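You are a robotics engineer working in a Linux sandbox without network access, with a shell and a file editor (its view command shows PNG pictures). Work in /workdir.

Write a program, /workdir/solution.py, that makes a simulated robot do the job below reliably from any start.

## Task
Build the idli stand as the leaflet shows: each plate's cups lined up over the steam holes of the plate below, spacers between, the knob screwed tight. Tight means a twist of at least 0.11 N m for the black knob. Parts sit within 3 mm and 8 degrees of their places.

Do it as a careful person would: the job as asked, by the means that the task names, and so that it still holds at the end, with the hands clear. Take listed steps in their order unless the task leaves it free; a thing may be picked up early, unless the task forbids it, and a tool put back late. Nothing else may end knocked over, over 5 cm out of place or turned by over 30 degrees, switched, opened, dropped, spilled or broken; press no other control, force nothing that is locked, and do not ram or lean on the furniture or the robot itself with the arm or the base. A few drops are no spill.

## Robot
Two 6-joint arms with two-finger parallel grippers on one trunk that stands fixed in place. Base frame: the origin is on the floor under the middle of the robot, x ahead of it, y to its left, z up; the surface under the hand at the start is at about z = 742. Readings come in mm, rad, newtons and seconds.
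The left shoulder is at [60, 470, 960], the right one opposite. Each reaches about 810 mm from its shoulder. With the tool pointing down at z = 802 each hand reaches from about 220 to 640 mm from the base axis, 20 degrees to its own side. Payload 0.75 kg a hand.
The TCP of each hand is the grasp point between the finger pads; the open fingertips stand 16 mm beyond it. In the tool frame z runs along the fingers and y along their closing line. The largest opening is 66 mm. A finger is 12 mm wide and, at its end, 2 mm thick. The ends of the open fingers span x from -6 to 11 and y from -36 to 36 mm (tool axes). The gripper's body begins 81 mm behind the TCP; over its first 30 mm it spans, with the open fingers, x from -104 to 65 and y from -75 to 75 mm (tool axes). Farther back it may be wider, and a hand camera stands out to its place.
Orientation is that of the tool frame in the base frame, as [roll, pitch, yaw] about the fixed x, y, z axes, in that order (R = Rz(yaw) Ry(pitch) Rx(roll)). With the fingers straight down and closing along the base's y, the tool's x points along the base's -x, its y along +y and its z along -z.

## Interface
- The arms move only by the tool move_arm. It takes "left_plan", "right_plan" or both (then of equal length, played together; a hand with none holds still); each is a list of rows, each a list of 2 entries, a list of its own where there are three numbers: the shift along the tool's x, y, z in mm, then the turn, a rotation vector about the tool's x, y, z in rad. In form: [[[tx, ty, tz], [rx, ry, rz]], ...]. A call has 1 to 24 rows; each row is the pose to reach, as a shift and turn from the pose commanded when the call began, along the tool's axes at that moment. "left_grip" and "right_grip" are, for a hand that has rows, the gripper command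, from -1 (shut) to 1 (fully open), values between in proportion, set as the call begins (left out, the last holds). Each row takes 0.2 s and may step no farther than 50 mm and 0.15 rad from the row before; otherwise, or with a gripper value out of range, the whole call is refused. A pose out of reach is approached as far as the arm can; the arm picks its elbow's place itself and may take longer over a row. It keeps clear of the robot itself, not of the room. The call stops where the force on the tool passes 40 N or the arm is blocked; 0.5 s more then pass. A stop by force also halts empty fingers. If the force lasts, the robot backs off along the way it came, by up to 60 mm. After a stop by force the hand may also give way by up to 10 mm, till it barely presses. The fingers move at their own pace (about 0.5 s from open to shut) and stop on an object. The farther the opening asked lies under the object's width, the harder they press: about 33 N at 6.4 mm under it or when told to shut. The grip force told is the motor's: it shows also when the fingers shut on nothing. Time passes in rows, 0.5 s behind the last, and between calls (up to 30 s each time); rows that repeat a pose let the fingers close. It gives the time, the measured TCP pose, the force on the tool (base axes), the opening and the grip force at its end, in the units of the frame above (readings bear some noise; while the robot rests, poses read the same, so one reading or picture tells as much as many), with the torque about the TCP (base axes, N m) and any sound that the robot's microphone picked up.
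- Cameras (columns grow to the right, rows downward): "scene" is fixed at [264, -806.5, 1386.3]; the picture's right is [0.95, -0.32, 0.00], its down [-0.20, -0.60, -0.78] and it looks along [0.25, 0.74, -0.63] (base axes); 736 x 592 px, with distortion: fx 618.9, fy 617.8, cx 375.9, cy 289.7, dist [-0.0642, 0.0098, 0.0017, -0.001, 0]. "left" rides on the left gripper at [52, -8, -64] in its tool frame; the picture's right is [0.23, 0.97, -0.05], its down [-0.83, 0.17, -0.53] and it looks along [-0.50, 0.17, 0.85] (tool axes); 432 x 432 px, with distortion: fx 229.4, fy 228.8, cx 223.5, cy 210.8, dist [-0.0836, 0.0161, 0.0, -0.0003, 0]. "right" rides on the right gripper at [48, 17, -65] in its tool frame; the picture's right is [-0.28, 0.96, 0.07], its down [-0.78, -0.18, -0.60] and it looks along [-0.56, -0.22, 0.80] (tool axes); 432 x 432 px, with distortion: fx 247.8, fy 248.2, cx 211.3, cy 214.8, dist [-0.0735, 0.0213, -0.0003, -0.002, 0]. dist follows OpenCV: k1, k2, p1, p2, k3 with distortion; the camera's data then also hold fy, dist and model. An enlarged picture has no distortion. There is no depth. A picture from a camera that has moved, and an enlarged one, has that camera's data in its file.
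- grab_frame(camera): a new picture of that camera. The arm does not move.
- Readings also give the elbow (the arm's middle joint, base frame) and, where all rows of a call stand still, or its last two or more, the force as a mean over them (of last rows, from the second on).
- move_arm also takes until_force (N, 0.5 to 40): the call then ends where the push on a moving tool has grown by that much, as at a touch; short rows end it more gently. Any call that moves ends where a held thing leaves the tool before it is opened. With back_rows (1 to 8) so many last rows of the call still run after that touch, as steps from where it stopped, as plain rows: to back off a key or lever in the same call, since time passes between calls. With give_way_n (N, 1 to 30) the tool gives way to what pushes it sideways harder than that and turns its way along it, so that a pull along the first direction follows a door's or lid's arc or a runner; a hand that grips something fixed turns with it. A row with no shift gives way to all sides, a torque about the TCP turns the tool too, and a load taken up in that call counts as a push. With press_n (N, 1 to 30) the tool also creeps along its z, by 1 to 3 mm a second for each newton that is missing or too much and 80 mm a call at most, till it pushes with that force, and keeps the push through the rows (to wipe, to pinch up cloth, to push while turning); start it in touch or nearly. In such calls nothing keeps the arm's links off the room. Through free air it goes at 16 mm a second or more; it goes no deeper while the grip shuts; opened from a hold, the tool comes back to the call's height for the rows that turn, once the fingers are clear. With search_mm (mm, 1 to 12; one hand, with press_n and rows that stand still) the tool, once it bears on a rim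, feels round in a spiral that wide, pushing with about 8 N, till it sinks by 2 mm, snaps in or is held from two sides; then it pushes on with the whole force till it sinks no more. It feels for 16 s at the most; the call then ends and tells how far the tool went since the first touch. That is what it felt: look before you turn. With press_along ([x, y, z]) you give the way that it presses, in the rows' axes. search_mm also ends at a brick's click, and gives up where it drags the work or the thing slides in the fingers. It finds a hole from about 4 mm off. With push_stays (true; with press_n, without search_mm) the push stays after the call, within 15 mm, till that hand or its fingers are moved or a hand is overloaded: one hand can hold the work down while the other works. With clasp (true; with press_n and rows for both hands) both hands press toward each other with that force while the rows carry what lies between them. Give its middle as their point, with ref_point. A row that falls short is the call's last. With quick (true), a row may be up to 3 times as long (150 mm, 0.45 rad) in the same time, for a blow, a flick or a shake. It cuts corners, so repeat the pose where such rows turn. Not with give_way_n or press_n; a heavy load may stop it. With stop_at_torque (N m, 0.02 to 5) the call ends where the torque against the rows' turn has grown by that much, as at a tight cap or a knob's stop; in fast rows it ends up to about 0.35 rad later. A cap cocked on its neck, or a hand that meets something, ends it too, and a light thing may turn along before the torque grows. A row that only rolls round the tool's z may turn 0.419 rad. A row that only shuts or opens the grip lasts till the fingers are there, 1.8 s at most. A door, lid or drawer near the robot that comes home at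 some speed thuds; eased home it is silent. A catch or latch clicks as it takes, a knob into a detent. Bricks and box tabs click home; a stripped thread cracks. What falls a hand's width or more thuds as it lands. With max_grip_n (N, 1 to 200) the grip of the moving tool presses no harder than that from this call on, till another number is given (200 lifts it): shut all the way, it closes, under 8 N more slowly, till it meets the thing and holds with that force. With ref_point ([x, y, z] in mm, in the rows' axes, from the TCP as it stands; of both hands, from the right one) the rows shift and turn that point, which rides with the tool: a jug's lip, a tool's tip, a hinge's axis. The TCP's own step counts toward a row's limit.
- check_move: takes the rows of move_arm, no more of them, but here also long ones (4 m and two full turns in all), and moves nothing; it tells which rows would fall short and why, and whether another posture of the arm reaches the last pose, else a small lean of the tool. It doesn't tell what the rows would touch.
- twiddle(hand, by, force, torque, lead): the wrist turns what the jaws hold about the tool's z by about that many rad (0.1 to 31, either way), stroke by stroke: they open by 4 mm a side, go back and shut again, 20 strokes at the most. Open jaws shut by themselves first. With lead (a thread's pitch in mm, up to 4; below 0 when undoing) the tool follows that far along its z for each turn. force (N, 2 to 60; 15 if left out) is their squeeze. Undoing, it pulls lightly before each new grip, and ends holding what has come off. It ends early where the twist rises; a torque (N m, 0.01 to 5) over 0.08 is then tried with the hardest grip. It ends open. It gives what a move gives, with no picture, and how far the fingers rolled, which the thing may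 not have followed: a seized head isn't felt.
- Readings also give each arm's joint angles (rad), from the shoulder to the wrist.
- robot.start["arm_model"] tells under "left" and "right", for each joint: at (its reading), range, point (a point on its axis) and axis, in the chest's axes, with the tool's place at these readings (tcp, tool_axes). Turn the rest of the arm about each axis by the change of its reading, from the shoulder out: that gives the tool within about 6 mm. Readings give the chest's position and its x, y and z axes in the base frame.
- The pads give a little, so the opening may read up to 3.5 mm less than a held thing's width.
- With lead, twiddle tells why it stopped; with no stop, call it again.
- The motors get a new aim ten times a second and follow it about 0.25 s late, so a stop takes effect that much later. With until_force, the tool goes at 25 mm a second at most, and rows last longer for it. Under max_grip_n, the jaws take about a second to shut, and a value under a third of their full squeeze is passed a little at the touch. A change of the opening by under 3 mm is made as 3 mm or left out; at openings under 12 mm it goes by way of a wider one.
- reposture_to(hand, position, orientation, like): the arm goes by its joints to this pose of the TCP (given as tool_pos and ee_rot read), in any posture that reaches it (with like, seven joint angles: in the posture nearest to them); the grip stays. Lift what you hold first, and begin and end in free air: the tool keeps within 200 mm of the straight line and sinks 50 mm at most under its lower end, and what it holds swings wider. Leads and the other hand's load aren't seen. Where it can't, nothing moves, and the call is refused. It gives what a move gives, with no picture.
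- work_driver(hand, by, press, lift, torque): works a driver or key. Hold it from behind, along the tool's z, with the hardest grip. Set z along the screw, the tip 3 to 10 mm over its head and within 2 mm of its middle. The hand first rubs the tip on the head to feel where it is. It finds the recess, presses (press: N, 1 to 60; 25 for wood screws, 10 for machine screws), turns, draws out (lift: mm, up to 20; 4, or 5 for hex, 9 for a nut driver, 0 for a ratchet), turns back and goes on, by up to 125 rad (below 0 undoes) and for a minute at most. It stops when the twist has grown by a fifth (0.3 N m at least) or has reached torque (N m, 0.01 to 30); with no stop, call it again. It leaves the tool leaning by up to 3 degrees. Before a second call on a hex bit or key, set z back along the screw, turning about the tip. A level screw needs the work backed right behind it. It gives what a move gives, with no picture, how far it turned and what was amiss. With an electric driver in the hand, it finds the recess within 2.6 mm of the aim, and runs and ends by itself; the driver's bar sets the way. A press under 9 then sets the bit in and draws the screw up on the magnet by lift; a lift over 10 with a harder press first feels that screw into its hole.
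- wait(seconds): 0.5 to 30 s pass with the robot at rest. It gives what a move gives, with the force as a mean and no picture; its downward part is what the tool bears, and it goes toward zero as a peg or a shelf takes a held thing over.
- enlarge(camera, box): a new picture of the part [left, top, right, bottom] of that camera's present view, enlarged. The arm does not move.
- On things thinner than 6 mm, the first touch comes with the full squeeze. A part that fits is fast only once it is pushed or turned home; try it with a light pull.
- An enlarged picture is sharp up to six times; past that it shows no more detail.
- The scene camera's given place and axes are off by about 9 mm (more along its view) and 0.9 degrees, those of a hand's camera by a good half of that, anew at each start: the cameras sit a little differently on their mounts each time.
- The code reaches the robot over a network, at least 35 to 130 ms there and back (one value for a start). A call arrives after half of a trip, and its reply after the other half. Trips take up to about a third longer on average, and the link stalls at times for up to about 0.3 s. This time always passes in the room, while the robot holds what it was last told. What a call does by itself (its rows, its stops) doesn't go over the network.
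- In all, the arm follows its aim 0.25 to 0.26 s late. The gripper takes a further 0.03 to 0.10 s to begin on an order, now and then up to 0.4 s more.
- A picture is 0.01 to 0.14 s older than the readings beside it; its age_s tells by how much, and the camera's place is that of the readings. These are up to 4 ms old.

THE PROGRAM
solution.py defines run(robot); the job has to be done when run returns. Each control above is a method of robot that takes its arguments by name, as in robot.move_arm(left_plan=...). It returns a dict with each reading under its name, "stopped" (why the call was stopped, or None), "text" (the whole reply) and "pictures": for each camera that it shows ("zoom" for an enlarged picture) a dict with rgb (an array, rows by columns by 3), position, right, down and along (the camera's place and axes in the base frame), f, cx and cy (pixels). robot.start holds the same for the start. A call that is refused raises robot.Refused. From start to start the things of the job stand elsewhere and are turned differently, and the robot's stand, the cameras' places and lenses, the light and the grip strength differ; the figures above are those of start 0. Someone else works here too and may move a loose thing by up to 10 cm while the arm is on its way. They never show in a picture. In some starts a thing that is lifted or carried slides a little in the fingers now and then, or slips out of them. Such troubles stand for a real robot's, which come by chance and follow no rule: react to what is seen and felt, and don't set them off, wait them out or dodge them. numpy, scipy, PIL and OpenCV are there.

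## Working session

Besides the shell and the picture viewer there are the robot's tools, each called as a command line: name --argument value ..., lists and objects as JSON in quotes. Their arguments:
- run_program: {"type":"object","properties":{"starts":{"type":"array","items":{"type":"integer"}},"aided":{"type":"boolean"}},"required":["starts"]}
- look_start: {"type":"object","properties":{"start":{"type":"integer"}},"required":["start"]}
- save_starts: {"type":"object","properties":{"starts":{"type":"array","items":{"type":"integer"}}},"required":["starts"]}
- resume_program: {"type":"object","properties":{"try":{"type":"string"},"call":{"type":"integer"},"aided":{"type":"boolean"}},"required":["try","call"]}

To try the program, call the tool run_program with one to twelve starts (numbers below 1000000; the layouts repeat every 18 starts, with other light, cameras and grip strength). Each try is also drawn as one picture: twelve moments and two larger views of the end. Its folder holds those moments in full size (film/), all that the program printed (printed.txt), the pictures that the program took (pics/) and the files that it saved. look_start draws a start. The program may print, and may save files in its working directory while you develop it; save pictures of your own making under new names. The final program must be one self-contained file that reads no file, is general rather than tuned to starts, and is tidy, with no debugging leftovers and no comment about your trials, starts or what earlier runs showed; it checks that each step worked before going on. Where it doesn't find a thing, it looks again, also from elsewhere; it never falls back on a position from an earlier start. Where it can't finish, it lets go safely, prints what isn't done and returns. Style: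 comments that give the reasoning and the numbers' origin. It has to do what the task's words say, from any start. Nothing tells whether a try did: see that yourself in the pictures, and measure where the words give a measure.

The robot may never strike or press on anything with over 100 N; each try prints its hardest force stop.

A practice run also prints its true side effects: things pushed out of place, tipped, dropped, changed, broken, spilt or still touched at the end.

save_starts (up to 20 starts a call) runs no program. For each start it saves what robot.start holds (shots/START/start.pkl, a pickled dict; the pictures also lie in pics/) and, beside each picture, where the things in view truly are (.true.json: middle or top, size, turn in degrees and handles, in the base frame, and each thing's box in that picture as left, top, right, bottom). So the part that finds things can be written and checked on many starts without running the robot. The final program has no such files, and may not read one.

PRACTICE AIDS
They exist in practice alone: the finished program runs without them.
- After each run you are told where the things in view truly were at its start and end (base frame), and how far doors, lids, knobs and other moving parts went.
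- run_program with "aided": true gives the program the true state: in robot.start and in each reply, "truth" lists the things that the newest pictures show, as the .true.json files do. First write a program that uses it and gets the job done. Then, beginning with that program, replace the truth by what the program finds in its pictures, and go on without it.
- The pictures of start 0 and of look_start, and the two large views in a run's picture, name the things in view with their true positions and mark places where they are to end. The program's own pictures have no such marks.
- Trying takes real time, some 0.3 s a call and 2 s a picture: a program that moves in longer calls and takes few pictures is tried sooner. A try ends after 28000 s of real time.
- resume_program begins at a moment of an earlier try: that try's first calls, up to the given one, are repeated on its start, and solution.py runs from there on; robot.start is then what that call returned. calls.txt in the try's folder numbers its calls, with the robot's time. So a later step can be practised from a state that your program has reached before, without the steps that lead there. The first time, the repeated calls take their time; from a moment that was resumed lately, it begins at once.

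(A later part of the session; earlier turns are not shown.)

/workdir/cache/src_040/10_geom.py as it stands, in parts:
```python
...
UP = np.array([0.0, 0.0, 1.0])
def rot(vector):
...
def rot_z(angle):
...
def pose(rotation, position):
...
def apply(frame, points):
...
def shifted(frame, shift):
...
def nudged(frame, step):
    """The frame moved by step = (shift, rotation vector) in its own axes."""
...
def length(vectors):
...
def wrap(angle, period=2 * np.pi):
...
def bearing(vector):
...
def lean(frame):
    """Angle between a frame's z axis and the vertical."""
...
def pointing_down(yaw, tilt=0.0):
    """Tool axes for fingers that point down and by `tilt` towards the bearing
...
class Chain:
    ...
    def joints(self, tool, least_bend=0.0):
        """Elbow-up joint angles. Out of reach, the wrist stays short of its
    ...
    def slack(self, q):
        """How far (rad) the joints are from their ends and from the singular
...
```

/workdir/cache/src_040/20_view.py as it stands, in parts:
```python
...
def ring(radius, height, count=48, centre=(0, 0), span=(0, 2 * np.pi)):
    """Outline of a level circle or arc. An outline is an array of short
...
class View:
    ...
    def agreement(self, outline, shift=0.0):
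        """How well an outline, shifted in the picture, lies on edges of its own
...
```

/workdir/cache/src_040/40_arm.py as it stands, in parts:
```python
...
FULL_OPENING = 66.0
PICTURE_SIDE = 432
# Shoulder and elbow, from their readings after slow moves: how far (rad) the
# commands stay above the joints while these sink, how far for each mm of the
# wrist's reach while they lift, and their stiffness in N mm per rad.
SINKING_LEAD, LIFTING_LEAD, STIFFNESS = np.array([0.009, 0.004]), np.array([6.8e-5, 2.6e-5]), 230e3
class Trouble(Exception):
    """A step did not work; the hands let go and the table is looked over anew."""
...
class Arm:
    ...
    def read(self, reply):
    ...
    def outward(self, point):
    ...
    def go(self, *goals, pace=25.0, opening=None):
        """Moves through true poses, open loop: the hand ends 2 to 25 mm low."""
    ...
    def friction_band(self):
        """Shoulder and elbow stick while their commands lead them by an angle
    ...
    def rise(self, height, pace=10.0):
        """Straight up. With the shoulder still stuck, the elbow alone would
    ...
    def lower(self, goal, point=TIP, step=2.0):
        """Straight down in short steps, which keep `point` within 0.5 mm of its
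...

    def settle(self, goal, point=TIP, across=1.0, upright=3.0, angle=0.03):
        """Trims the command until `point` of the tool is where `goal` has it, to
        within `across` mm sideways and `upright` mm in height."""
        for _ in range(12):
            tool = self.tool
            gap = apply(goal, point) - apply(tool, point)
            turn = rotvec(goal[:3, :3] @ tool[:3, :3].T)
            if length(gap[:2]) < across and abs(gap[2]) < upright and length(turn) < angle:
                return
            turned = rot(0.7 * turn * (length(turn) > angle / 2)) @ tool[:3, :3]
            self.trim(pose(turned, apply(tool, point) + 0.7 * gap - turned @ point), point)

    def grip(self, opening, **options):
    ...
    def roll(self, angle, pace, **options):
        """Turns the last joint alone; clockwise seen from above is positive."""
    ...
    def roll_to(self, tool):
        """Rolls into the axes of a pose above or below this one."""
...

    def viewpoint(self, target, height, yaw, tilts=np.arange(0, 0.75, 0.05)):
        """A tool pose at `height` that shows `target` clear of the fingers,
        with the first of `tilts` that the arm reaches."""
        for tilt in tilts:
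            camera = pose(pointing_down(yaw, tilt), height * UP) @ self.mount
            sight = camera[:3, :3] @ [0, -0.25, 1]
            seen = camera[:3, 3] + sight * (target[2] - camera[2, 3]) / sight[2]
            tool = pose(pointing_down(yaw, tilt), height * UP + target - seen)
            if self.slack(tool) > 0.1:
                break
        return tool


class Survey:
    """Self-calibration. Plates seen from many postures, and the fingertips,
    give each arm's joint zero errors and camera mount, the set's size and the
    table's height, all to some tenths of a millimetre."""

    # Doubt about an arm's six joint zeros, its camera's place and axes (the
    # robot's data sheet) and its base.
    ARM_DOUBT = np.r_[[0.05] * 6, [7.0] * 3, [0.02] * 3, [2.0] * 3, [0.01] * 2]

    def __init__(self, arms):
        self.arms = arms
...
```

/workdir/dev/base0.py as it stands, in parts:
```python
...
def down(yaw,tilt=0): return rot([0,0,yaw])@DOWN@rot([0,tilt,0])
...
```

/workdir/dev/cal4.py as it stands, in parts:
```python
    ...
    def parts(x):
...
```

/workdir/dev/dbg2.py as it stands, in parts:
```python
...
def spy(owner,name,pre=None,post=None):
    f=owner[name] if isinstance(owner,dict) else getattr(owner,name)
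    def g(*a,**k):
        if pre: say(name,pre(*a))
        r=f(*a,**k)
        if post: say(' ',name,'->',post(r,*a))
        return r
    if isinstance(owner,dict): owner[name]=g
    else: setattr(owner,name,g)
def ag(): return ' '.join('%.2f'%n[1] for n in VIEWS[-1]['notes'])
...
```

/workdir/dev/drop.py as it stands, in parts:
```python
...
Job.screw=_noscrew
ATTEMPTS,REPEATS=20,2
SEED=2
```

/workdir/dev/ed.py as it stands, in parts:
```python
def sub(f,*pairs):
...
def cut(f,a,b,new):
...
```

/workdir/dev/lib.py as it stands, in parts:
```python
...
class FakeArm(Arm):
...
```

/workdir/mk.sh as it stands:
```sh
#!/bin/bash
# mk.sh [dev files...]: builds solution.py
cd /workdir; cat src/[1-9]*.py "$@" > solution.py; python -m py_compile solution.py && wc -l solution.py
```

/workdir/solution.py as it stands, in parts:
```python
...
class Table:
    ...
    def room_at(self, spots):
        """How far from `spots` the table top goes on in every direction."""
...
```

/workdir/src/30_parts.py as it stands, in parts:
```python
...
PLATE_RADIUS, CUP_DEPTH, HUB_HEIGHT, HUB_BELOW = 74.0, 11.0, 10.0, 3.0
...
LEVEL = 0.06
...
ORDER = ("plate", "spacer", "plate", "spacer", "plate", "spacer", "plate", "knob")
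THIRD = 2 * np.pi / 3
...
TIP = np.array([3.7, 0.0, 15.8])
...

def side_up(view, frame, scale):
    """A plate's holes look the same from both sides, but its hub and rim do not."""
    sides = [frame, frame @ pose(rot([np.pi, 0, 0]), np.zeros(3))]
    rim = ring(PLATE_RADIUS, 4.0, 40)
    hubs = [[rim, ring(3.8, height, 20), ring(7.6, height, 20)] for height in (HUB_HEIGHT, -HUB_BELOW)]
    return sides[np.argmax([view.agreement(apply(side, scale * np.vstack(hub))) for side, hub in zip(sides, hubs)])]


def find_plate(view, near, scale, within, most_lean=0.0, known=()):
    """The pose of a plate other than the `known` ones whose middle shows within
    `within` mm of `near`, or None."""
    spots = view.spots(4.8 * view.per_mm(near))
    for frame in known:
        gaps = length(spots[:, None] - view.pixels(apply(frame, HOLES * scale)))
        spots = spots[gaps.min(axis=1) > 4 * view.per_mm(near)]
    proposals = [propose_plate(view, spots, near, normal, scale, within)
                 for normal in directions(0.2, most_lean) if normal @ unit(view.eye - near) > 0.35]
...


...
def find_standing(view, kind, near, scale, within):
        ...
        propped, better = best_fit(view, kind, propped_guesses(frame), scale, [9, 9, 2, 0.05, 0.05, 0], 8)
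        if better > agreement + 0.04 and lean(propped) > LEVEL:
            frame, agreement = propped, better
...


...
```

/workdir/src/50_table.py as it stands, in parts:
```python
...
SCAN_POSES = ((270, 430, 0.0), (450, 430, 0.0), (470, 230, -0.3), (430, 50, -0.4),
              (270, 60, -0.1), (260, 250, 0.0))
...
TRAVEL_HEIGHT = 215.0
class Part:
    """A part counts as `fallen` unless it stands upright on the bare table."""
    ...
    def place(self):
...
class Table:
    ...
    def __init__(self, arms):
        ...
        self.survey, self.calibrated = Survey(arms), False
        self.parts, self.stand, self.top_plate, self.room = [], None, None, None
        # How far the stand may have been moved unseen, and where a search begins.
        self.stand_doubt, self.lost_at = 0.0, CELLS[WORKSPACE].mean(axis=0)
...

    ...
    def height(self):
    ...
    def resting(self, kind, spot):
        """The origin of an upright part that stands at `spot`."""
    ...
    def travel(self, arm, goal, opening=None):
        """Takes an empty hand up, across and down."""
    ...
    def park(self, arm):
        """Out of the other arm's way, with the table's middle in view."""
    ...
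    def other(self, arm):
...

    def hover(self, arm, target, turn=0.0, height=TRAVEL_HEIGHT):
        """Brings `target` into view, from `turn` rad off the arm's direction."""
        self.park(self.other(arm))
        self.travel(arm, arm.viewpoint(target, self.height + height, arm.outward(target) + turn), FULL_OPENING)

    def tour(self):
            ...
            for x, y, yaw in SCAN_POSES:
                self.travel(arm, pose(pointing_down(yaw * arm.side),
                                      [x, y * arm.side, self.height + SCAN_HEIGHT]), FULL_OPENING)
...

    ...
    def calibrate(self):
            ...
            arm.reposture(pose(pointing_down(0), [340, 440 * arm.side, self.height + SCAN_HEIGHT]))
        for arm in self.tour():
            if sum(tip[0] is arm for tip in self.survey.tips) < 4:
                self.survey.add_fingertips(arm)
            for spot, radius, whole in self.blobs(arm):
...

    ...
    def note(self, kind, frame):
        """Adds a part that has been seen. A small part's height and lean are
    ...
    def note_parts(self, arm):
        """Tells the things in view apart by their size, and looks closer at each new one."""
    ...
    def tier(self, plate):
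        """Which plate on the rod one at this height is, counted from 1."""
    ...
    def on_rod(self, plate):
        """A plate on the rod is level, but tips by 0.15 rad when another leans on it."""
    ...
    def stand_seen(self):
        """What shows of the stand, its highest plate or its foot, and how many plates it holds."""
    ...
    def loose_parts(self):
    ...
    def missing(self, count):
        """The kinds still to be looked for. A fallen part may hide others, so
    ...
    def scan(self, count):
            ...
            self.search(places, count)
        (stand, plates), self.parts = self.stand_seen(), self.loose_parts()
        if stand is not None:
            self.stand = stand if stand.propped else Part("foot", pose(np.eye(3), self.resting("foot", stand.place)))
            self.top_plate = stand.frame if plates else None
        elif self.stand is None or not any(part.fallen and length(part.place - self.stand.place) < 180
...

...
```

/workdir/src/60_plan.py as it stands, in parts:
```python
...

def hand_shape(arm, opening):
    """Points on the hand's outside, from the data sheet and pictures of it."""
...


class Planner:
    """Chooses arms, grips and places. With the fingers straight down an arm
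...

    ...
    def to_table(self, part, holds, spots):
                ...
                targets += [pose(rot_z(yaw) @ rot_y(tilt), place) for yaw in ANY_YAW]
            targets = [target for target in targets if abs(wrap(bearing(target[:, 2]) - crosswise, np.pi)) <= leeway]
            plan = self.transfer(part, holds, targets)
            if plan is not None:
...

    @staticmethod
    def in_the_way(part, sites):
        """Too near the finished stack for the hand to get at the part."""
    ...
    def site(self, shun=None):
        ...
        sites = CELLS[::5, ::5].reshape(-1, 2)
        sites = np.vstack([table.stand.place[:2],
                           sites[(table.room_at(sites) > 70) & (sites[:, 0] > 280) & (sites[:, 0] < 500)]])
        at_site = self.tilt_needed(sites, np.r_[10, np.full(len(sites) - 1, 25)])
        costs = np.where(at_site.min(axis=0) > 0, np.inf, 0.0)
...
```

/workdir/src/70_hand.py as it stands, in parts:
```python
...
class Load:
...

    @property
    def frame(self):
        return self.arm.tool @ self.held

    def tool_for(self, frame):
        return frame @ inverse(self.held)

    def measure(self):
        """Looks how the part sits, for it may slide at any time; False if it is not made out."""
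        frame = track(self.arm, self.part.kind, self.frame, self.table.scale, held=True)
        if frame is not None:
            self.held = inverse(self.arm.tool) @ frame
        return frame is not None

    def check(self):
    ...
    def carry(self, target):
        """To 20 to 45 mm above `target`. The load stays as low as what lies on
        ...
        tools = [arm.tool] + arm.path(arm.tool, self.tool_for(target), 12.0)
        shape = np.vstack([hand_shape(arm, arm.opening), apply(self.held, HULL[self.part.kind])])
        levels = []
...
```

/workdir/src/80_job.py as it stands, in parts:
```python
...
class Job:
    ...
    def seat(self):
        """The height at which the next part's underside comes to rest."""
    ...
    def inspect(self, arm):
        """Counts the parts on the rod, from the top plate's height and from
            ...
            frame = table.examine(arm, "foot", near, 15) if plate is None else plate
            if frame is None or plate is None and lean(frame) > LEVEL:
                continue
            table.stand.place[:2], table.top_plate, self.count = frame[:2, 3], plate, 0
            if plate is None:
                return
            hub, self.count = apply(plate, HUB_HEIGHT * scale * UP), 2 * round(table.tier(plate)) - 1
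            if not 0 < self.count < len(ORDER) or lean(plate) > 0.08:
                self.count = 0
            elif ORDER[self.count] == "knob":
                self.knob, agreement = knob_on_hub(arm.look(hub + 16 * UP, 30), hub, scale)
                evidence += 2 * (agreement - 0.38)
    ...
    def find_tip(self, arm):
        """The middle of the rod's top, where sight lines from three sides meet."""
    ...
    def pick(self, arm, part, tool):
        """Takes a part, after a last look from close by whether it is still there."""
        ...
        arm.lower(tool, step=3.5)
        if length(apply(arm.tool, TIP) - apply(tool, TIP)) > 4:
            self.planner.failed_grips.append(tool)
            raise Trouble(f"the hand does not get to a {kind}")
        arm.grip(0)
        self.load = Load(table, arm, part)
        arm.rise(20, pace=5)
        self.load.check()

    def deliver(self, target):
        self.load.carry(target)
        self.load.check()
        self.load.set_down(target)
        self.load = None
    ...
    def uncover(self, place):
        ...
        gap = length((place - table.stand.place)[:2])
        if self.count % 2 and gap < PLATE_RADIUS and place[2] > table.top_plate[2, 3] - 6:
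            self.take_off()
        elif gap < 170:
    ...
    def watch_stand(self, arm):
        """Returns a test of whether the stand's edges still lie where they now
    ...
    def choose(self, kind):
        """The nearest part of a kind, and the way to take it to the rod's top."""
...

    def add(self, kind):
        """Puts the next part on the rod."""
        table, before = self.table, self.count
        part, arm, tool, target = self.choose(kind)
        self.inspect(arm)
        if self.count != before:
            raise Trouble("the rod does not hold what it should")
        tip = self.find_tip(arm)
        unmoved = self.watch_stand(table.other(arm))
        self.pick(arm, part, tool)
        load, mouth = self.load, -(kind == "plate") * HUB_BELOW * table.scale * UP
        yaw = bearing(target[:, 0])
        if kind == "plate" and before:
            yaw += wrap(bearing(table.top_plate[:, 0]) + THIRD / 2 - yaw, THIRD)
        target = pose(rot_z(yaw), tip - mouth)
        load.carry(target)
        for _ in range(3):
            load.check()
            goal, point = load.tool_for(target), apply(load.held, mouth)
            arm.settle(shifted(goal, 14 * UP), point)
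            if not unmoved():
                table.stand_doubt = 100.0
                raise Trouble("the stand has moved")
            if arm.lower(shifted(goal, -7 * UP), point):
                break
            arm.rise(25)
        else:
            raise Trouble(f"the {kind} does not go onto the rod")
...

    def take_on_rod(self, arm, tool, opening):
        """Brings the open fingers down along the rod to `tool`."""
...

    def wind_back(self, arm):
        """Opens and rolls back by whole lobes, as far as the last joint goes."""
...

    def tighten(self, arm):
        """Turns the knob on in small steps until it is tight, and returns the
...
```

```bash
cd /workdir/dev && cat > e_.py <<'E'
from ed import *
sub('30_parts.py',
'''        if better > agreement + 0.04 and''','''        # A level foot gains up to 0.06 from the freedom to lean.
        if better > agreement + 0.12 and''')
cut('30_parts.py','def side_up','def find_plate','''def side_up(view, frame, scale):
    """A plate's holes look the same from both sides, but its hub and rim do not,
    except from straight above. None if the view does not tell."""
    sides = [frame, frame @ pose(rot([np.pi, 0, 0]), np.zeros(3))]
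    rim = ring(PLATE_RADIUS, 4.0, 40)
    hubs = [[rim, ring(3.8, height, 20), ring(7.6, height, 20)] for height in (HUB_HEIGHT, -HUB_BELOW)]
    upright, overturned = (view.agreement(apply(side, scale * np.vstack(hub))) for side, hub in zip(sides, hubs))
    if -0.15 < upright - overturned < 0.04:
        return None
    return sides[int(overturned > upright)]


''')
sub('40_arm.py',
'''    def settle(self, goal, point=TIP, across=1.0, upright=3.0, angle=0.03):
        """Trims the command until `point` of the tool is where `goal` has it, to
        within `across` mm sideways and `upright` mm in height."""
''','''    def strained(self):
        """Whether the shoulder is led by 0.03 rad, some 15 N, more than free air takes."""
        lifting, sinking = np.array(self.friction_band())[:, 0]
        lead = self.chain.joints(self.command)[1] - self.chain.joints(self.reading)[1]
        return not lifting - 0.03 < lead < sinking + 0.03

    def is_at(self, goal):
        return length(apply(self.tool, TIP) - apply(goal, TIP)) < 4

    def settle(self, goal, point=TIP, across=1.0, upright=3.0, angle=0.03):
        """Trims the command until `point` of the tool is where `goal` has it, to within
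        `across` mm sideways and `upright` mm in height, or until something holds it."""
''',
'''abs(gap[2]) < upright and length(turn) < angle:''','''abs(gap[2]) < upright and length(turn) < angle or self.strained():''')
cut('40_arm.py','    def viewpoint','\n\nclass Survey','''    def viewpoint(self, target, height, turn, tilt):
        """A tool pose at `height` that shows `target` clear of the fingers,
        from `turn` rad off the arm's direction."""
        tool = pose(pointing_down(self.outward(target) + turn, tilt), height * UP)
        camera = tool @ self.mount
        sight = camera[:3, :3] @ [0, -0.25, 1]
        return shifted(tool, target - camera[:3, 3] - sight * (target[2] - camera[2, 3]) / sight[2])

    def shape(self, opening):
        """Points on the hand's outside, from the data sheet and pictures of it."""
        fingers = [[x, side * (opening / 2 + y), z] for side in (-1, 1)
                   for xs, ys, z in (((-2, 4, 10), (2,), 16), ((-7, 4, 14), (8,), 0), ((-18, 0, 20), (2, 16), -25),
                                     ((-30, -15, 0, 15, 30), (2, 15, 28), -55)) for x in xs for y in ys]
        rail = [[x, y, -80] for x in np.linspace(-30, 25, 5) for y in np.linspace(-77, 77, 11)]
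        bracket = [[x, y, z] for x, z in ((-50, -110), (-70, -105), (-87, -100), (-104, -98), (-118, -125))
                   for y in (-25, -8, 8, 25)]
        wrist = [[x, y, z] for x in (-38, 30) for y in (-30, 30) for z in (-130, -170, -210)]
        camera = self.mount[:3, 3] + [[x, y, 0] for x in (-8, 4, 16) for y in (-14, 0, 14)]
        return np.vstack([fingers, rail, bracket, wrist, camera])

    def cramped(self, tool):
        """By about how many mm a viewpoint is out of reach, or out of the air that
        is known to be free. With the hand nearer than 200 mm to the shoulder, the
        elbow would stick out behind the robot."""
        width = np.abs(apply(tool, self.shape(FULL_OPENING))[:, 1]).max()
        return max(0, 1000 * (0.1 - self.slack(tool)), width - FREE_WIDTH, 180 - tool[0, 3], tool[0, 3] - 600,
                   200 - length(tool[:2, 3] - self.chain.shoulder[:2]))
''')
sub('40_arm.py','''PICTURE_SIDE = 432
''','''PICTURE_SIDE = 432
# A wall may stand beside the robot's platform, which is wider than this to each side.
FREE_WIDTH = 570.0
''')
cut('60_plan.py','def hand_shape','class Planner','')
sub('60_plan.py','hand_shape(arm, ','arm.shape(','> 570)','> FREE_WIDTH)')
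sub('70_hand.py','hand_shape(arm, ','arm.shape(')
cut('50_table.py','    def hover','                self.travel(arm, pose(pointing_down(yaw * arm.side)','''    def hover(self, arm, target, turn):
        """Brings `target` into view, if possible from `turn` rad off the arm's direction."""
        self.park(self.other(arm))
        tools = [arm.viewpoint(target, self.height + TRAVEL_HEIGHT, turn + change, tilt)
                 for change in (0, -turn / 2, -turn, 0.6, -0.6) for tilt in np.r_[0:0.72:0.05, -0.1:-0.72:-0.1]]
        self.travel(arm, min(tools, key=arm.cramped), FULL_OPENING)

    def tour(self, overshoot=0.0):
        """Takes each arm in turn through the scan poses, or a share of the way past each."""
        poses = np.array(SCAN_POSES)
        for arm in self.arms:
            self.park(self.other(arm))
            for x, y, yaw in poses + overshoot * (np.roll(poses, -1, axis=0) - poses):
''')
sub('50_table.py',
'''self.height + height,
                                 arm.outward(spot) + turn, [tilt])''','''self.height + height, turn, tilt)''',
'''        if frame is not None:
            self.note("plate", frame if self.on_rod(frame) else side_up(view, frame, self.scale))
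''','''        if frame is not None and not self.on_rod(frame):
            frame = side_up(view, frame, self.scale)
        if frame is not None:
            self.note("plate", frame)
''',
'''        for arm in self.tour():
            self.note_parts(arm)
''','''        # What the last scan missed may show from other places.
        for arm in self.tour(self.chance.uniform(0.15, 0.45) if self.missed else 0.0):
            self.note_parts(arm)
''',
'''        (stand, plates), self.parts = self.stand_seen(), self.loose_parts()
        if stand is not None:
            self.stand = stand if stand.propped else Part("foot", pose(np.eye(3), self.resting("foot", stand.place)))
''','''        self.missed = self.missing(count)
        (stand, plates), self.parts = self.stand_seen(), self.loose_parts()
        if stand is not None:
            level = pose(np.eye(3), self.resting("foot", stand.place))
            self.stand = stand if stand.propped else Part("foot", level)
''',
'''        self.parts, self.stand, self.top_plate, self.room = [], None, None, None
''','''        self.parts, self.missed = [], set()
        self.stand, self.top_plate, self.room = None, None, None
''')
sub('80_job.py',
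'''            table.stand.place[:2], table.top_plate, self.count = frame[:2, 3], plate, 0
            if plate is None:
                return
            hub, self.count = apply(plate, HUB_HEIGHT * scale * UP), 2 * round(table.tier(plate)) - 1
            if not 0 < self.count < len(ORDER) or lean(plate) > 0.08:
                self.count = 0
            elif ORDER[self.count] == "knob":
''','''            count = 0 if plate is None else 2 * round(table.tier(plate)) - 1
            if not 0 <= count < len(ORDER):
                continue
            table.stand.place[:2], table.top_plate, self.count = frame[:2, 3], plate, count
            if plate is None:
                return
            hub = apply(plate, HUB_HEIGHT * scale * UP)
            if ORDER[count] == "knob":
''',
'''            if frame is None or plate is None and lean(frame) > LEVEL:
''','''            if frame is None or lean(frame) > (LEVEL if plate is None else 0.08):
''',
'''if length(apply(arm.tool, TIP) - apply(tool, TIP)) > 4:''','''if not arm.is_at(tool):''',
'''        arm.grip(0)
        # Half way round, the plate reaches 110 mm below the fingertips.
        arm.rise(130, pace=8)
        arm.roll_to(after)
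        arm.go(shifted(after, 75 * UP), pace=10)
        arm.lower(shifted(after, 8 * UP), step=4)
        arm.grip(FULL_OPENING)
        arm.go(nudged(arm.tool, [0, 0, -50, 0, 0, 0]), shifted(after, 140 * UP), pace=10)
''','''        if arm.is_at(before):
            arm.grip(0)
        if 1.5 < arm.opening < 20:
            # Half way round, the plate reaches 110 mm below the fingertips.
            arm.rise(130, pace=8)
            arm.roll_to(after)
            arm.go(shifted(after, 75 * UP), pace=10)
            arm.lower(shifted(after, 8 * UP), step=4)
        else:
            self.planner.failed_grips.append(before)
        arm.grip(FULL_OPENING)
        arm.go(nudged(arm.tool, [0, 0, -50, 0, 0, 0]), shifted(arm.tool, 135 * UP), pace=10)
''',
'''        if self.count % 2 and gap < PLATE_RADIUS and place[2] > table.top_plate[2, 3] - 6:
''','''        on_top = table.top_plate is not None and gap < PLATE_RADIUS and place[2] > table.top_plate[2, 3] - 6
        if on_top and self.count % 2:
''')
E
python e_.py; cd ..; grep -n "hand_shape\|hover(" src/*; grep -h -B3 -A8 "grip<turn_over" runs/04*/steps.txt | cut -c1-150 | head -60; grep -n "def nudged" -A6 src/10_geom.py
```

```text
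src/50_table.py:84:    def hover(self, arm, target, turn):
src/50_table.py:282:            self.hover(arm, middle, turn)
src/80_job.py:45:            table.hover(arm, near, turn)
src/80_job.py:73:            table.hover(arm, tip, turn)
939.6 r trim<settle 1 tip [ 453.3 -278.   779.1] ax [-5.3 49.1] yaw -82.7 lead [  2 -16  -9   7  -1   6] F [-1.7, -0.5, 0.3] w 65.9  
940.4 r trim<settle 1 tip [ 453.7 -277.1  779.2] ax [-5.2 49.2] yaw -82.7 lead [  3 -16  -9   5   0   8] F [0.1, -1.2, -0.5] w 65.9  
941.1 r trim<settle 1 tip [ 453.3 -274.2  779.2] ax [-5.3 49.1] yaw -82.7 lead [  2 -17  -8   5   1  11] F [1.5, -0.8, -2.6] w 65.9  
942.9 r grip<turn_over 4 tip [ 454.1 -273.9  779.3] ax [-5.  49.2] yaw -83.1 lead [  3 -17  -9  -1   3  10] F [-1.3, -0.1, -0.7] w 7.0  
946.9 r rise<turn_over 17 tip [ 460.1 -274.8  903.4] ax [-4.6 49. ] yaw -85.1 lead [  3 -34 -13   5   7   7] F [0.4, 0.1, -6.6] w 0.0  
953.5 r roll<roll_to 27 tip [ 453.2 -275.1  905.6] ax [-4.6 48.9] yaw 96.5 lead [  1 -30  -7   9   4  -6] F [5.9, 0.0, -4.5] w 0.0  
955.7 r go<turn_over 8 tip [ 443.6 -276.6  850.7] ax [-5.9 48.9] yaw 94.9 lead [ 3 -7  1 15 -3 -8] F [1.3, -0.8, 1.7] w 0.0  
956.5 r trim<lower 1 tip [ 445.3 -276.4  847. ] ax [-5.3 49. ] yaw 96.2 lead [ 6 -6  0 12 -1 -2] F [1.5, -1.5, 2.4] w 0.0  
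957.3 r trim<lower 1 tip [ 445.4 -275.5  842.6] ax [-5.3 49. ] yaw 96.1 lead [ 6 -8  1 12 -3 -5] F [0.3, -1.1, 1.4] w 0.0  
958.1 r trim<lower 1 tip [ 445.2 -273.9  838.7] ax [-5.3 49. ] yaw 96.1 lead [ 4 -8  1 12 -3 -8] F [1.1, -1.1, 2.1] w 0.0  
958.9 r trim<lower 1 tip [ 444.5 -273.9  834.9] ax [-5.5 49. ] yaw 96.0 lead [  4  -8   1  15  -6 -13] F [-1.2, -0.2, 2.1] w 0.0  
959.7 r trim<lower 1 tip [ 446.3 -273.8  832.1] ax [-4.8 49.1] yaw 97.3 lead [ 4 -5 -2  7 -3 -4] F [1.0, -0.5, 1.6] w 0.0  
--
966.8 r trim<lower 1 tip [ 445.4 -273.7  793.4] ax [-4.2 49.1] yaw 100.1 lead [  2 -10  -1   8  -6  -9] F [-2.3, -0.3, 1.7] w 0.0  
967.6 r trim<lower 1 tip [ 446.6 -274.4  789.1] ax [-3.6 48.8] yaw 101.2 lead [ 0 -4 -3  9  5 -7] F [0.3, -0.4, 1.5] w 0.0  
968.4 r trim<lower 1 tip [ 445.7 -274.3  787.2] ax [-3.7 48.9] yaw 101.1 lead [ 1 -7 -2  9  3 -7] F [-0.7, 0.4, 1.6] w 0.0  
970.2 r grip<turn_over 4 tip [ 445.9 -274.2  786.7] ax [-3.7 49. ] yaw 100.6 lead [ 1 -9 -2  7  2 -8] F [-4.4, 1.3, 2.0] w 65.9  
974.4 r go<turn_over 18 tip [ 442.2 -275.3  905. ] ax [-6. 49.] yaw 92.2 lead [  1 -28 -11   4   8  -1] F [1.1, 1.6, -4.7] w 65.9  
977.9 r roll<roll_to 14 tip [ 445.7 -276.9  904.2] ax [-6.4 49. ] yaw -172.6 lead [  1 -25  -7   8  -1  -7] F [0.5, 0.9, -2.8] w 65.9  
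980.8 r go<travel 12 tip [ 341.9 -394.6 1006.6] ax [ 4.3 29.4] yaw 170.5 lead [ -4 -17  -3   3   7   5] F [7.3, -0.8, -0.5] w 65.9  
986.0 l go<travel 23 tip [ 263.3  429.4 1007.5] ax [-0.7  0.2] yaw 89.6 lead [  7  -1 -15  -2   4   0] F [-4.3, -0.6, -5.7] w 65.9  
989.3 l go<travel 8 tip [ 442.3  429.  1006.3] ax [-1.2  0.1] yaw 89.9 lead [  4  -4 -15   0  -1   1] F [-7.9, -0.2, -3.9] w 65.9  
993.2 l go<travel 8 tip [ 462.5  232.8 1007.1] ax [-0.7  0.5] yaw 72.8 lead [  2   6 -26  -2   6   2] F [-10.4, 6.0, -4.6] w 65.9  
995.7 l go<travel 7 tip [413.9  62.9 996.9] ax [-0.8  0.7] yaw 67.0 lead [  3  -1 -25   3   9   2] F [-11.3, 13.2, -6.4] w 65.9  
998.2 l go<travel 7 tip [265.6  58.9 996.6] ax [-0.8  1.8] yaw 83.9 lead [  4 -32  -3  -2   1  -3] F [5.1, -10.1, 2.5] w 65.9  
--
351.1 l trim<settle 1 tip [382.5 125.9 777.9] ax [-25.  -43.1] yaw 50.1 lead [-3 -6  0 -5 -2 -1] F [0.6, 0.3, 3.1] w 65.8  
351.9 l trim<settle 1 tip [381.4 125.  777.4] ax [-25.  -43.1] yaw 50.3 lead [-3 -6 -2 -3  0 -1] F [3.0, -0.4, 1.9] w 65.8  
352.7 l trim<settle 1 tip [379.9 123.4 776.8] ax [-25.  -43.1] yaw 50.4 lead [-3 -6 -5 -2  2 -5] F [1.4, -0.2, 1.8] w 65.8  
354.9 l grip<turn_over 4 tip [379.5 123.2 776.7] ax [-25.  -43.1] yaw 51.3 lead [-2 -5 -6 -2  4  3] F [0.9, 0.5, 3.8] w 4.2  
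359.0 l rise<turn_over 17 tip [382.1 121.  902.1] ax [-25.3 -43.2] yaw 52.3 lead [ -1 -40 -14  -1   9  -2] F [0.7, -1.6, -6.0] w 3.5  
365.6 l roll<roll_to 27 tip [389.4 116.7 906.9] ax [-25.2 -43.1] yaw -130.8 lead [ -1 -33  -5  -6   5  -6] F [3.4, -1.8, -4.3] w 3.5  
368.1 l go<turn_over 9 tip [386.5 119.9 848.1] ax [-25.1 -42.7] yaw -128.6 lead [-2 -8  1 -6  5 -1] F [0.9, -0.2, 2.4] w 3.5  
368.9 l trim<lower 1 tip [385.4 120.5 843.5] ax [-25.4 -42.5] yaw -129.0 lead [ -3 -10   2 -12  -1  -2] F [1.0, -0.9, 2.0] w 3.5  
369.7 l trim<lower 1 tip [385.3 120.  839.5] ax [-25.4 -42.6] yaw -128.5 lead [ -5 -11   2 -11  -7   6] F [-0.8, 2.5, 2.9] w 3.5  
370.6 l trim<lower 1 tip [386.1 119.4 836.1] ax [-25.1 -42.7] yaw -129.1 lead [ -5  -6   1 -11  -5   7] F [-2.2, 2.1, 4.3] w 3.5  
371.4 l trim<lower 1 tip [387.  118.9 832.6] ax [-24.9 -43.1] yaw -130.5 lead [-8 -8  1 -4 -8 -6] F [0.4, 1.5, 5.0] w 3.5  
372.2 l trim<lower 1 tip [387.7 119.5 830.6] ax [-24.8 -43.1] yaw -130.4 lead [-11  -4   2  -6 -10  -1] F [0.8, 2.1, 4.5] w 3.7  
--
380.5 l trim<lower 1 tip [385.9 118.7 793.8] ax [-23.6 -43.8] yaw -130.9 lead [-16   3   0   4  -6   9] F [1.3, 3.7, 7.4] w 5.9  
381.4 l trim<lower 1 tip [385.3 118.9 789.3] ax [-23.6 -43.9] yaw -130.2 lead [-16   0   1   2  -9  20] F [-2.5, 4.3, 7.1] w 6.4  
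382.2 l trim<lower 1 tip [385.1 119.2 784.9] ax [-23.5 -43.9] yaw -131.0 lead [-17  -2   0   2 -11  19] F [-1.2, 4.6, 8.9] w 6.7  
384.0 l grip<turn_over 4 tip [377.3 115.7 779.1] ax [-24.3 -43.1] yaw -132.9 lead [ 1 -9 -3 -7 -2  3] F [-2.7, 1.0, 3.3] w 65.9  
388.3 l go<turn_over 18 tip [383.7 120.7 901.4] ax [-26.  -42.4] yaw -124.9 lead [ -2 -32  -7  -4   2   4] F [2.1, -0.6, -6.4] w 65.9  
397.5 l roll<roll_to 40 tip [381.8 123.9 899.3] ax [-26.1 -42.4] yaw -33.6 lead [ -1 -31  -4  -5   0   9] F [-2.1, 0.7, -3.9] w 65.9  
406.0 l go<travel 36 tip [ 263.7  429.5 1004.2] ax [-0.9  0.3] yaw 89.7 lead [  6  -5 -13  -1   3   2] F [-3.9, -0.1, -4.3] w 65.9  
409.5 l go<travel 8 tip [ 443.3  426.9 1004. ] ax [-1.   0.2] yaw 90.0 lead [  9  -5 -11  -1  -1  10] F [-7.5, 0.3, -3.6] w 65.9  
411.9 l go<travel 8 tip [ 462.8  228.  1004.4] ax [-0.9  0.4] yaw 72.8 lead [ 9 -7 -5  2 -5  8] F [-8.0, 5.0, -2.9] w 65.9  
415.4 l go<travel 7 tip [414.9  66.  989.8] ax [-0.8  0.8] yaw 66.8 lead [ -2  13 -65   1  33  -6] F [-11.9, 13.2, -5.3] w 65.9  
418.2 l go<travel 7 tip [268.   60.6 994. ] ax [-1.1  1.9] yaw 83.8 lead [ -4 -34   1   1  -5 -12] F [6.2, -12.9, 3.0] w 65.9  
422.0 l go<travel 8 tip [ 254.6  249.3 1004.1] ax [-1.   1.1] yaw 90.1 lead [  5 -19   1   1  -8   8] F [4.8, -5.9, 2.2] w 65.9  
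--
557.1 l trim<settle 1 tip [384.4 141.1 775.5] ax [-18.2 -45.5] yaw 68.0 lead [-3 -9 -6 -7  3  3] F [-4.0, 0.8, 1.7] w 65.9  
558.0 l trim<settle 1 tip [382.1 138.6 775.2] ax [-18.4 -45.4] yaw 67.7 lead [ -2 -11  -7  -8   3  -3] F [0.7, -0.2, 0.3] w 65.9  
558.8 l trim<settle 1 tip [381.8 135.8 775.8] ax [-18.2 -45.5] yaw 68.1 lead [ -3 -30  -7  -5   2   0] F [5.4, -1.4, -6.9] w 65.9  
560.6 l grip<turn_over 4 tip [381.7 135.6 776.1] ax [-18.2 -45.5] yaw 68.1 lead [ -3 -30  -7  -4   2   1] F [4.6, -0.8, -5.9] w 0.0  
564.7 l rise<turn_over 17 tip [383.9 132.2 906.3] ax [-18.4 -45.8] yaw 68.9 lead [  1 -29 -14  -1   6   3] F [0.0, -1.0, -5.6] w 0.0  
571.5 l roll<roll_to 27 tip [390.8 129.6 907.9] ax [-18.4 -45.8] yaw -112.5 lead [  0 -26 -12  -3   3  -8] F [4.2, 0.0, -4.6] w 0.0  
574.0 l go<turn_over 9 tip [386.8 132.8 848.6] ax [-18.8 -45.2] yaw -112.2 lead [ 0 -3 -5 -2  2 -5] F [1.3, -0.2, 3.3] w 0.0  
574.8 l trim<lower 1 tip [385.9 133.3 842.2] ax [-19.  -45.1] yaw -111.7 lead [-1 -8 -5 -6 -2  2] F [-3.4, 1.1, 3.3] w 0.0  
68:def nudged(frame, step):
69-    """The frame moved by step = (shift, rotation vector) in its own axes."""
70-    return frame @ pose(rot(step[3:]), step[:3])
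71-
72-
73-def length(vectors):
74-    return np.linalg.norm(vectors, axis=-1)
```

```bash
cd /workdir && grep -n "def strained\|def cramped\|def is_at\|overshoot\|self.missed\|on_top" src/* | cut -c1-140; sed -n 1,40p dev/lib.py
```

```text
src/40_arm.py:173:    def strained(self):
src/40_arm.py:179:    def is_at(self, goal):
src/40_arm.py:274:    def cramped(self, tool):
src/50_table.py:46:        self.parts, self.missed = [], set()
src/50_table.py:91:    def tour(self, overshoot=0.0):
src/50_table.py:96:            for x, y, yaw in poses + overshoot * (np.roll(poses, -1, axis=0) - poses):
src/50_table.py:307:        for arm in self.tour(self.chance.uniform(0.15, 0.45) if self.missed else 0.0):
src/50_table.py:313:        self.missed = self.missing(count)
src/80_job.py:188:        on_top = table.top_plate is not None and gap < PLATE_RADIUS and place[2] > table.top_plate[2, 3] - 6
src/80_job.py:189:        if on_top and self.count % 2:
import glob,pickle,sys
for _f in sorted(glob.glob('/workdir/src/[1-8]*.py')): exec(compile(open(_f).read(),_f,'exec'))
from plot import *
np.set_printoptions(precision=2,suppress=True,linewidth=200)
def camT(p): return pose(Rotation.from_matrix(np.c_[p['right'],p['down'],p['along']]).as_matrix(),p['position'])
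def draw(rgb,view=None,outs=(),pts=(),size=432,text=''):
    k=size/rgb.shape[1]; im=cv2.resize(np.ascontiguousarray(rgb[:,:,::-1]),None,fx=k,fy=k,interpolation=cv2.INTER_AREA if k<1 else cv2.INTER_CUBIC)
    for i,o in enumerate(outs):
        for u in view.pixels(o[:,0] if o.ndim==3 else o):
            if np.abs(u).max()<5000: cv2.circle(im,tuple(int(round(16*v)) for v in (u+.5)*k-.5),10,[(0,0,255),(0,255,255),(255,0,0),(255,0,255)][i%4],-1,cv2.LINE_AA,4)
    for u in pts: cv2.circle(im,tuple(int(v) for v in (np.array(u)+.5)*k),5,(255,255,0),1)
    cv2.putText(im,text,(2,12),0,.42,(0,255,255)); return im
def load(run):
    D=pickle.load(open(glob.glob(f'/workdir/runs/{run}')[0]+'/log.pkl','rb'))
    for i,v in enumerate(D['views']): v['i']=i
    return D
def vw(v):
    if 'rgb' not in v['pic']: v['pic']['rgb']=cv2.imdecode(v['pic']['jpg'],1)
    return View(v['pic'],v['cam'])
def show(v,size=300,outs=None,flip=True,gain=1.):
    view=vw(v)
    if outs is None: outs=[max(v['notes'],key=lambda n:n[1])[0]] if v['notes'] else []
    im=draw(np.clip(v['pic']['rgb']*gain,0,255).astype(np.uint8),view,outs,size=size)
    if flip: im=np.ascontiguousarray(im[::-1,::-1])
    cv2.putText(im,f"{v['i']} {v['h'][0]} {v['tag']} "+' '.join('%.2f'%n[1] for n in v['notes'][:4]),(2,12),0,.42,(0,255,255)); return im

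class FakeArm(Arm):
    def __init__(s,D,v):
        s.hand=v['h']; s.chain=Chain(D['start'],s.hand); s.zero_errors,s.base,s.mount,_=D['arms'][s.hand=='right']; s.reading=v['reading']; s.opening=v['w']; s.v=v; s.side=1 if s.hand=='left' else -1
    def look(s,*a): return vw(s.v)
def faketable(D):
    T=Table([]); T.survey.scale,T.survey.table=D['scale'],D['table']; return T
```

```bash
cd /workdir/dev && cat > e_.py <<'E'
from ed import *
cut('80_job.py','    def add(self, kind):','    def take_on_rod','''    def add(self, kind):
        """Puts the next part on the rod."""
        table, before = self.table, self.count
        part, arm, tool, target = self.choose(kind)
        self.inspect(arm)
        if self.count != before:
            raise Trouble("the rod does not hold what it should")
        tip = self.find_tip(arm)
        unmoved = self.watch_stand(table.other(arm))
        self.pick(arm, part, tool)
        load, yaw, way = self.load, bearing(target[:, 0]), tip[2] - self.seat()
        turn_matters = kind == "plate" and before > 0
        if turn_matters:
            yaw += wrap(bearing(table.top_plate[:, 0]) + THIRD / 2 - yaw, THIRD)
        target = pose(rot_z(yaw), tip - load.mouth)
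        load.thread(target, unmoved)
        # From here on the rod keeps the part, whatever happens.
        self.load, self.count = None, before + 1
        table.parts.remove(part)
        if kind == "plate":
            table.top_plate = shifted(target, -way * UP)
        load.slide_down(target, way, turn_matters)
        self.inspect(arm)
        if self.count != before + 1:
            raise Trouble(f"the {kind} is not seen on the rod")

''')
sub('70_hand.py','''    def tool_for(self, frame):
''','''    @property
    def mouth(self):
        """The lower end of the part's bore, in its own frame."""
        return -(self.part.kind == "plate") * HUB_BELOW * self.table.scale * UP

    def tool_for(self, frame):
''')
open('/workdir/src/70_hand.py','a').write('''
    def thread(self, target, unmoved):
        """Carries the part to `target`, where its bore meets the rod's tip, and
        7 mm on down. `unmoved` tells whether the stand is still there."""
        arm = self.arm
        self.carry(target)
        for _ in range(3):
            self.check()
            goal, point = self.tool_for(target), apply(self.held, self.mouth)
            arm.settle(shifted(goal, 14 * UP), point)
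            if not unmoved():
                self.table.stand_doubt = 100.0
                raise Trouble("the stand has moved")
            if arm.lower(shifted(goal, -7 * UP), point):
                return
            arm.rise(25)
        raise Trouble(f"the {self.part.kind} does not go onto the rod")

    def slide_down(self, target, way, turn_matters):
        """Takes a threaded part to its seat, `way` mm below `target`. It is let go
        1.5 mm short, since fingertips that bear on a plate turn it as they open. The
        rod, which stands between the fingers, must stay short of the palm, 97 mm up."""
        arm = self.arm
        goal, point = self.tool_for(target), apply(self.held, self.mouth)
        depth = min(way - 1.5, 91 / -goal[2, 2])
        arm.lower(shifted(goal, (10 - depth) * UP), point, step=6)
        if turn_matters and self.measure():
            goal, point = self.tool_for(target), apply(self.held, self.mouth)
            arm.settle(shifted(goal, (8 - depth) * UP), point, across=1.5, upright=5, angle=0.04)
        arm.lower(shifted(goal, -depth * UP), point, step=3)
        arm.grip(44)
        arm.rise(depth + 30, pace=15)
''')
E
python e_.py; cat > t14.py <<'E'
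from lib import *
import time
D=load('039_start20'); 
for h in ('left','right'):
    a=FakeArm(D,[v for v in D['views'] if v['h']==h][0]); H=D['table']+215
    def old(t,turn):
        for tilt in np.arange(0,.75,.05):
            tool=a.viewpoint(t,H,turn,tilt)
            if a.slack(tool)>.1: break
        return tool
    def new(t,turn):
        return min([a.viewpoint(t,H,turn+c,tilt) for c in (0,-turn/2,-turn,.6,-.6) for tilt in np.r_[0:0.72:0.05,-.1:-.72:-.1]],key=a.cramped)
    t0=time.time(); n=0
    for x in range(200,700,60):
        row=[]
        for y in range(-120,620,60):
            t=np.array([x,y*a.side,D['table']+15.]); N=[new(t,u) for u in (0,.8,-.8)]; n+=3
            row.append('%d/%-3d'%(sum(np.abs(old(t,u)-m).max()>1e-6 for u,m in zip((0,.8,-.8),N)),max(map(a.cramped,N))))
        print(x,*row)
    print((time.time()-t0)/n)
E
python t14.py; cd ..; ./mk.sh; python dev/lint.py | grep -v shadows
```

```text
200 2/21  2/16  2/0   2/0   2/0   2/0   2/0   3/0   3/0   3/0   3/0   3/6   3/5  
260 1/0   0/0   0/0   0/0   0/0   0/0   0/0   2/0   2/0   3/0   3/0   3/0   3/0  
320 0/0   0/0   0/0   0/0   0/0   0/0   0/0   0/0   0/0   1/0   2/0   3/0   3/0  
380 0/0   0/0   0/0   0/0   0/0   0/0   0/0   0/0   0/0   0/0   1/0   3/0   3/0  
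440 0/0   0/0   0/0   0/0   0/0   0/0   0/0   0/0   0/0   0/0   1/0   3/0   3/0  
500 1/0   0/0   0/0   0/0   0/0   0/0   0/0   0/0   0/0   0/0   1/0   3/0   3/0  
560 1/0   1/0   0/0   0/0   0/0   0/0   0/0   0/0   0/0   0/0   1/0   3/0   3/0  
620 1/0   1/0   1/0   0/0   0/0   0/0   0/0   0/0   0/0   0/0   1/0   3/0   3/0  
680 2/0   2/0   2/0   2/0   1/0   1/0   1/0   1/0   1/0   3/0   3/0   3/0   3/0  
0.015852616383479193
200 2/15  2/10  2/0   2/0   2/0   2/0   2/0   3/0   3/0   3/0   3/0   3/10  3/10 
260 1/0   0/0   0/0   0/0   0/0   0/0   0/0   1/0   2/0   3/0   3/0   3/0   3/5  
320 0/0   0/0   0/0   0/0   0/0   0/0   0/0   0/0   0/0   1/0   2/0   3/0   3/0  
380 0/0   0/0   0/0   0/0   0/0   0/0   0/0   0/0   0/0   0/0   1/0   3/0   3/0  
440 0/0   0/0   0/0   0/0   0/0   0/0   0/0   0/0   0/0   0/0   1/0   3/0   3/0  
500 1/0   0/0   0/0   0/0   0/0   0/0   0/0   0/0   0/0   0/0   1/0   3/0   3/0  
560 1/0   0/0   0/0   0/0   0/0   0/0   0/0   0/0   0/0   0/0   1/0   3/0   3/0  
620 1/0   1/0   0/0   0/0   0/0   0/0   0/0   0/0   0/0   0/0   1/0   3/0   3/0  
680 2/0   2/0   2/0   2/0   1/0   1/0   1/0   1/0   1/0   3/0   3/0   3/0   3/0  
0.016400590581432027
2093 solution.py
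unused global run
unused def run
unused local wind_back {'self'}
unused local tighten {'self'}
undefined attempt {'trouble'}
line 1443 117
```

```bash
cd /workdir && sed -n 1440,1446p solution.py; cd dev; cat > e_.py <<'E'
from ed import *
sub('80_job.py','    def wind_back(self, arm):','    @staticmethod\n    def wind_back(arm):','    def tighten(self, arm):','    @staticmethod\n    def tighten(arm):')
sub('60_plan.py','''        sites = np.vstack([table.stand.place[:2],
                           sites[(table.room_at(sites) > 70) & (sites[:, 0] > 280) & (sites[:, 0] < 500)]])
''','''        central = (sites[:, 0] > 280) & (sites[:, 0] < 500) & (np.abs(sites[:, 1]) < 350)
        sites = np.vstack([table.stand.place[:2], sites[central & (table.room_at(sites) > 70)]])
''',
'''            targets = [target for target in targets if abs(wrap(bearing(target[:, 2]) - crosswise, np.pi)) <= leeway]
''','''            targets = [each for each in targets if abs(wrap(bearing(each[:, 2]) - crosswise, np.pi)) <= leeway]
''')
E
python e_.py; cd ..; ./mk.sh; python dev/lint.py | grep -v shadows; cp solution.py cache/solution_043clean.py; cat dev/dr.sh dev/tr.sh; sed -i 's/^SEED=2/SEED=3/; s/^ATTEMPTS,REPEATS=20,2/ATTEMPTS,REPEATS=20,3/' dev/drop.py; tail -12 dev/dbg2.py; ./mk.sh dev/dbg.py dev/dbg2.py
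```

```text
            for tilt in leans:
                place = np.r_[spot, self.table.height - self.table.scale * (HULL[part.kind] @ rot_y(tilt)[2]).min()]
                targets += [pose(rot_z(yaw) @ rot_y(tilt), place) for yaw in ANY_YAW]
            targets = [target for target in targets if abs(wrap(bearing(target[:, 2]) - crosswise, np.pi)) <= leeway]
            plan = self.transfer(part, holds, targets)
            if plan is not None:
                return plan
2095 solution.py
unused global run
unused def run
undefined attempt {'trouble'}
#!/bin/bash
# dr.sh NNN : drops and troubles of each start
for d in $(ls -dv /workdir/runs/$1_*); do echo -n "== $(basename $d): "; grep -E "DROP|Trouble|Not done|Error|-----" $d/printed.txt | grep -v "Trouble: dropped" | sed -E 's/===== //; s/ +/ /g; s/did not finish a move .stopped in row//; s/; the comm.*//' | awk '/DROP/{printf "%s/%s %s%s r%s; ",$1,$2,$4,$5,$NF; next} /-----/{t=$1"/"$2; next} {printf "\n    %s %s\n    ",t,substr($0,1,90)}' | grep -v '^ *$'; done
#!/bin/bash
# tr.sh RUN : troubles of each start
for d in $(ls -dv /workdir/runs/$1_*); do echo "== $(basename $d) $(grep -o 'screw -> .*' $d/printed.txt | tr '\n' ' ')"; grep -E -A1 -- '-----|Traceback' $d/printed.txt | grep -v '^--$' | sed 's/-----//; s/Trouble: //' | paste - - | awk '{t=$1" "$2; $1="";$2=""; if($0==p){n++}else{if(n)print "     x"n" more"; n=0; print "  ",t,$0}; p=$0} END{if(n)print "     x"n" more"}' | cut -c1-150 | head -${2:-8}; grep -E 'Not done|Error' $d/printed.txt|head -3; done
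spy(Job,'screw',lambda s:'=========== ',lambda r,s:f"twist {s.twist:.3f} gap {s.knob[2,3]-s.table.top_plate[2,3]-10*s.table.scale:.1f}")
spy(Job,'tighten',None,lambda r,*a:'%.3f'%r)
spy(Arm,'twist',None,lambda r,*a:'%.3f'%r)
spy(globals(),'knob_on_hub',None,lambda r,v,h,s:f"{r[0][:3,3]-h} {r[1]:.2f}")
spy(Table,'unexplained',None,lambda r,*a:str(r))
spy(Job,'take_off',lambda s:'=========== ')
spy(Job,'uncover',lambda s,p:str(p))
spy(Job,'turn_errors',None,lambda r,s,a:a.hand+' '+' '.join('%.2f/%.1f'%(x,np.degrees(y)) for x,y in r))
spy(globals(),'find_fallen',None,lambda r,v,k,*a:f"{k} {r[1]:.2f} {r[0][:3,3].round()} lean {lean(r[0]):.2f}")
spy(Table,'note',lambda s,k,f:f"{k} {f[:3,3].round(1)} lean {lean(f):.2f}")
spy(Planner,'to_table',None,lambda r,s,p,h,sp:f"holds {len(h)} best {h[0][0] if h else 0:.2f} spots {len(sp)} "+('None' if r is None else f"{r[0].hand} {tl(r[0],r[1])} -> {r[2][:3,3].round()} lean {lean(r[2]):.2f} {tl(r[0],r[2]@inverse(p.frame)@r[1])}"))
spy(Planner,'grip_on_rim',None,lambda r,*a:'to_table '+('None' if r is None else f"{r[0].hand} {r[1][:3,3].round()} {tl(r[0],r[1])}"))
2225 solution.py
```

```bash
cd /workdir && python - <<'E'
s=open('dev/dbg2.py').read()
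s=s.replace("    else: setattr(owner,name,g)","    else: setattr(owner,name,staticmethod(g) if isinstance(owner.__dict__[name],staticmethod) else g)")
open('dev/dbg2.py','w').write(s)
E
./mk.sh dev/dbg.py dev/dbg2.py dev/drop.py; df -h /workdir | tail -1
```

```text
2248 solution.py
/dev/vda        252G   19G   63G  23% /
```

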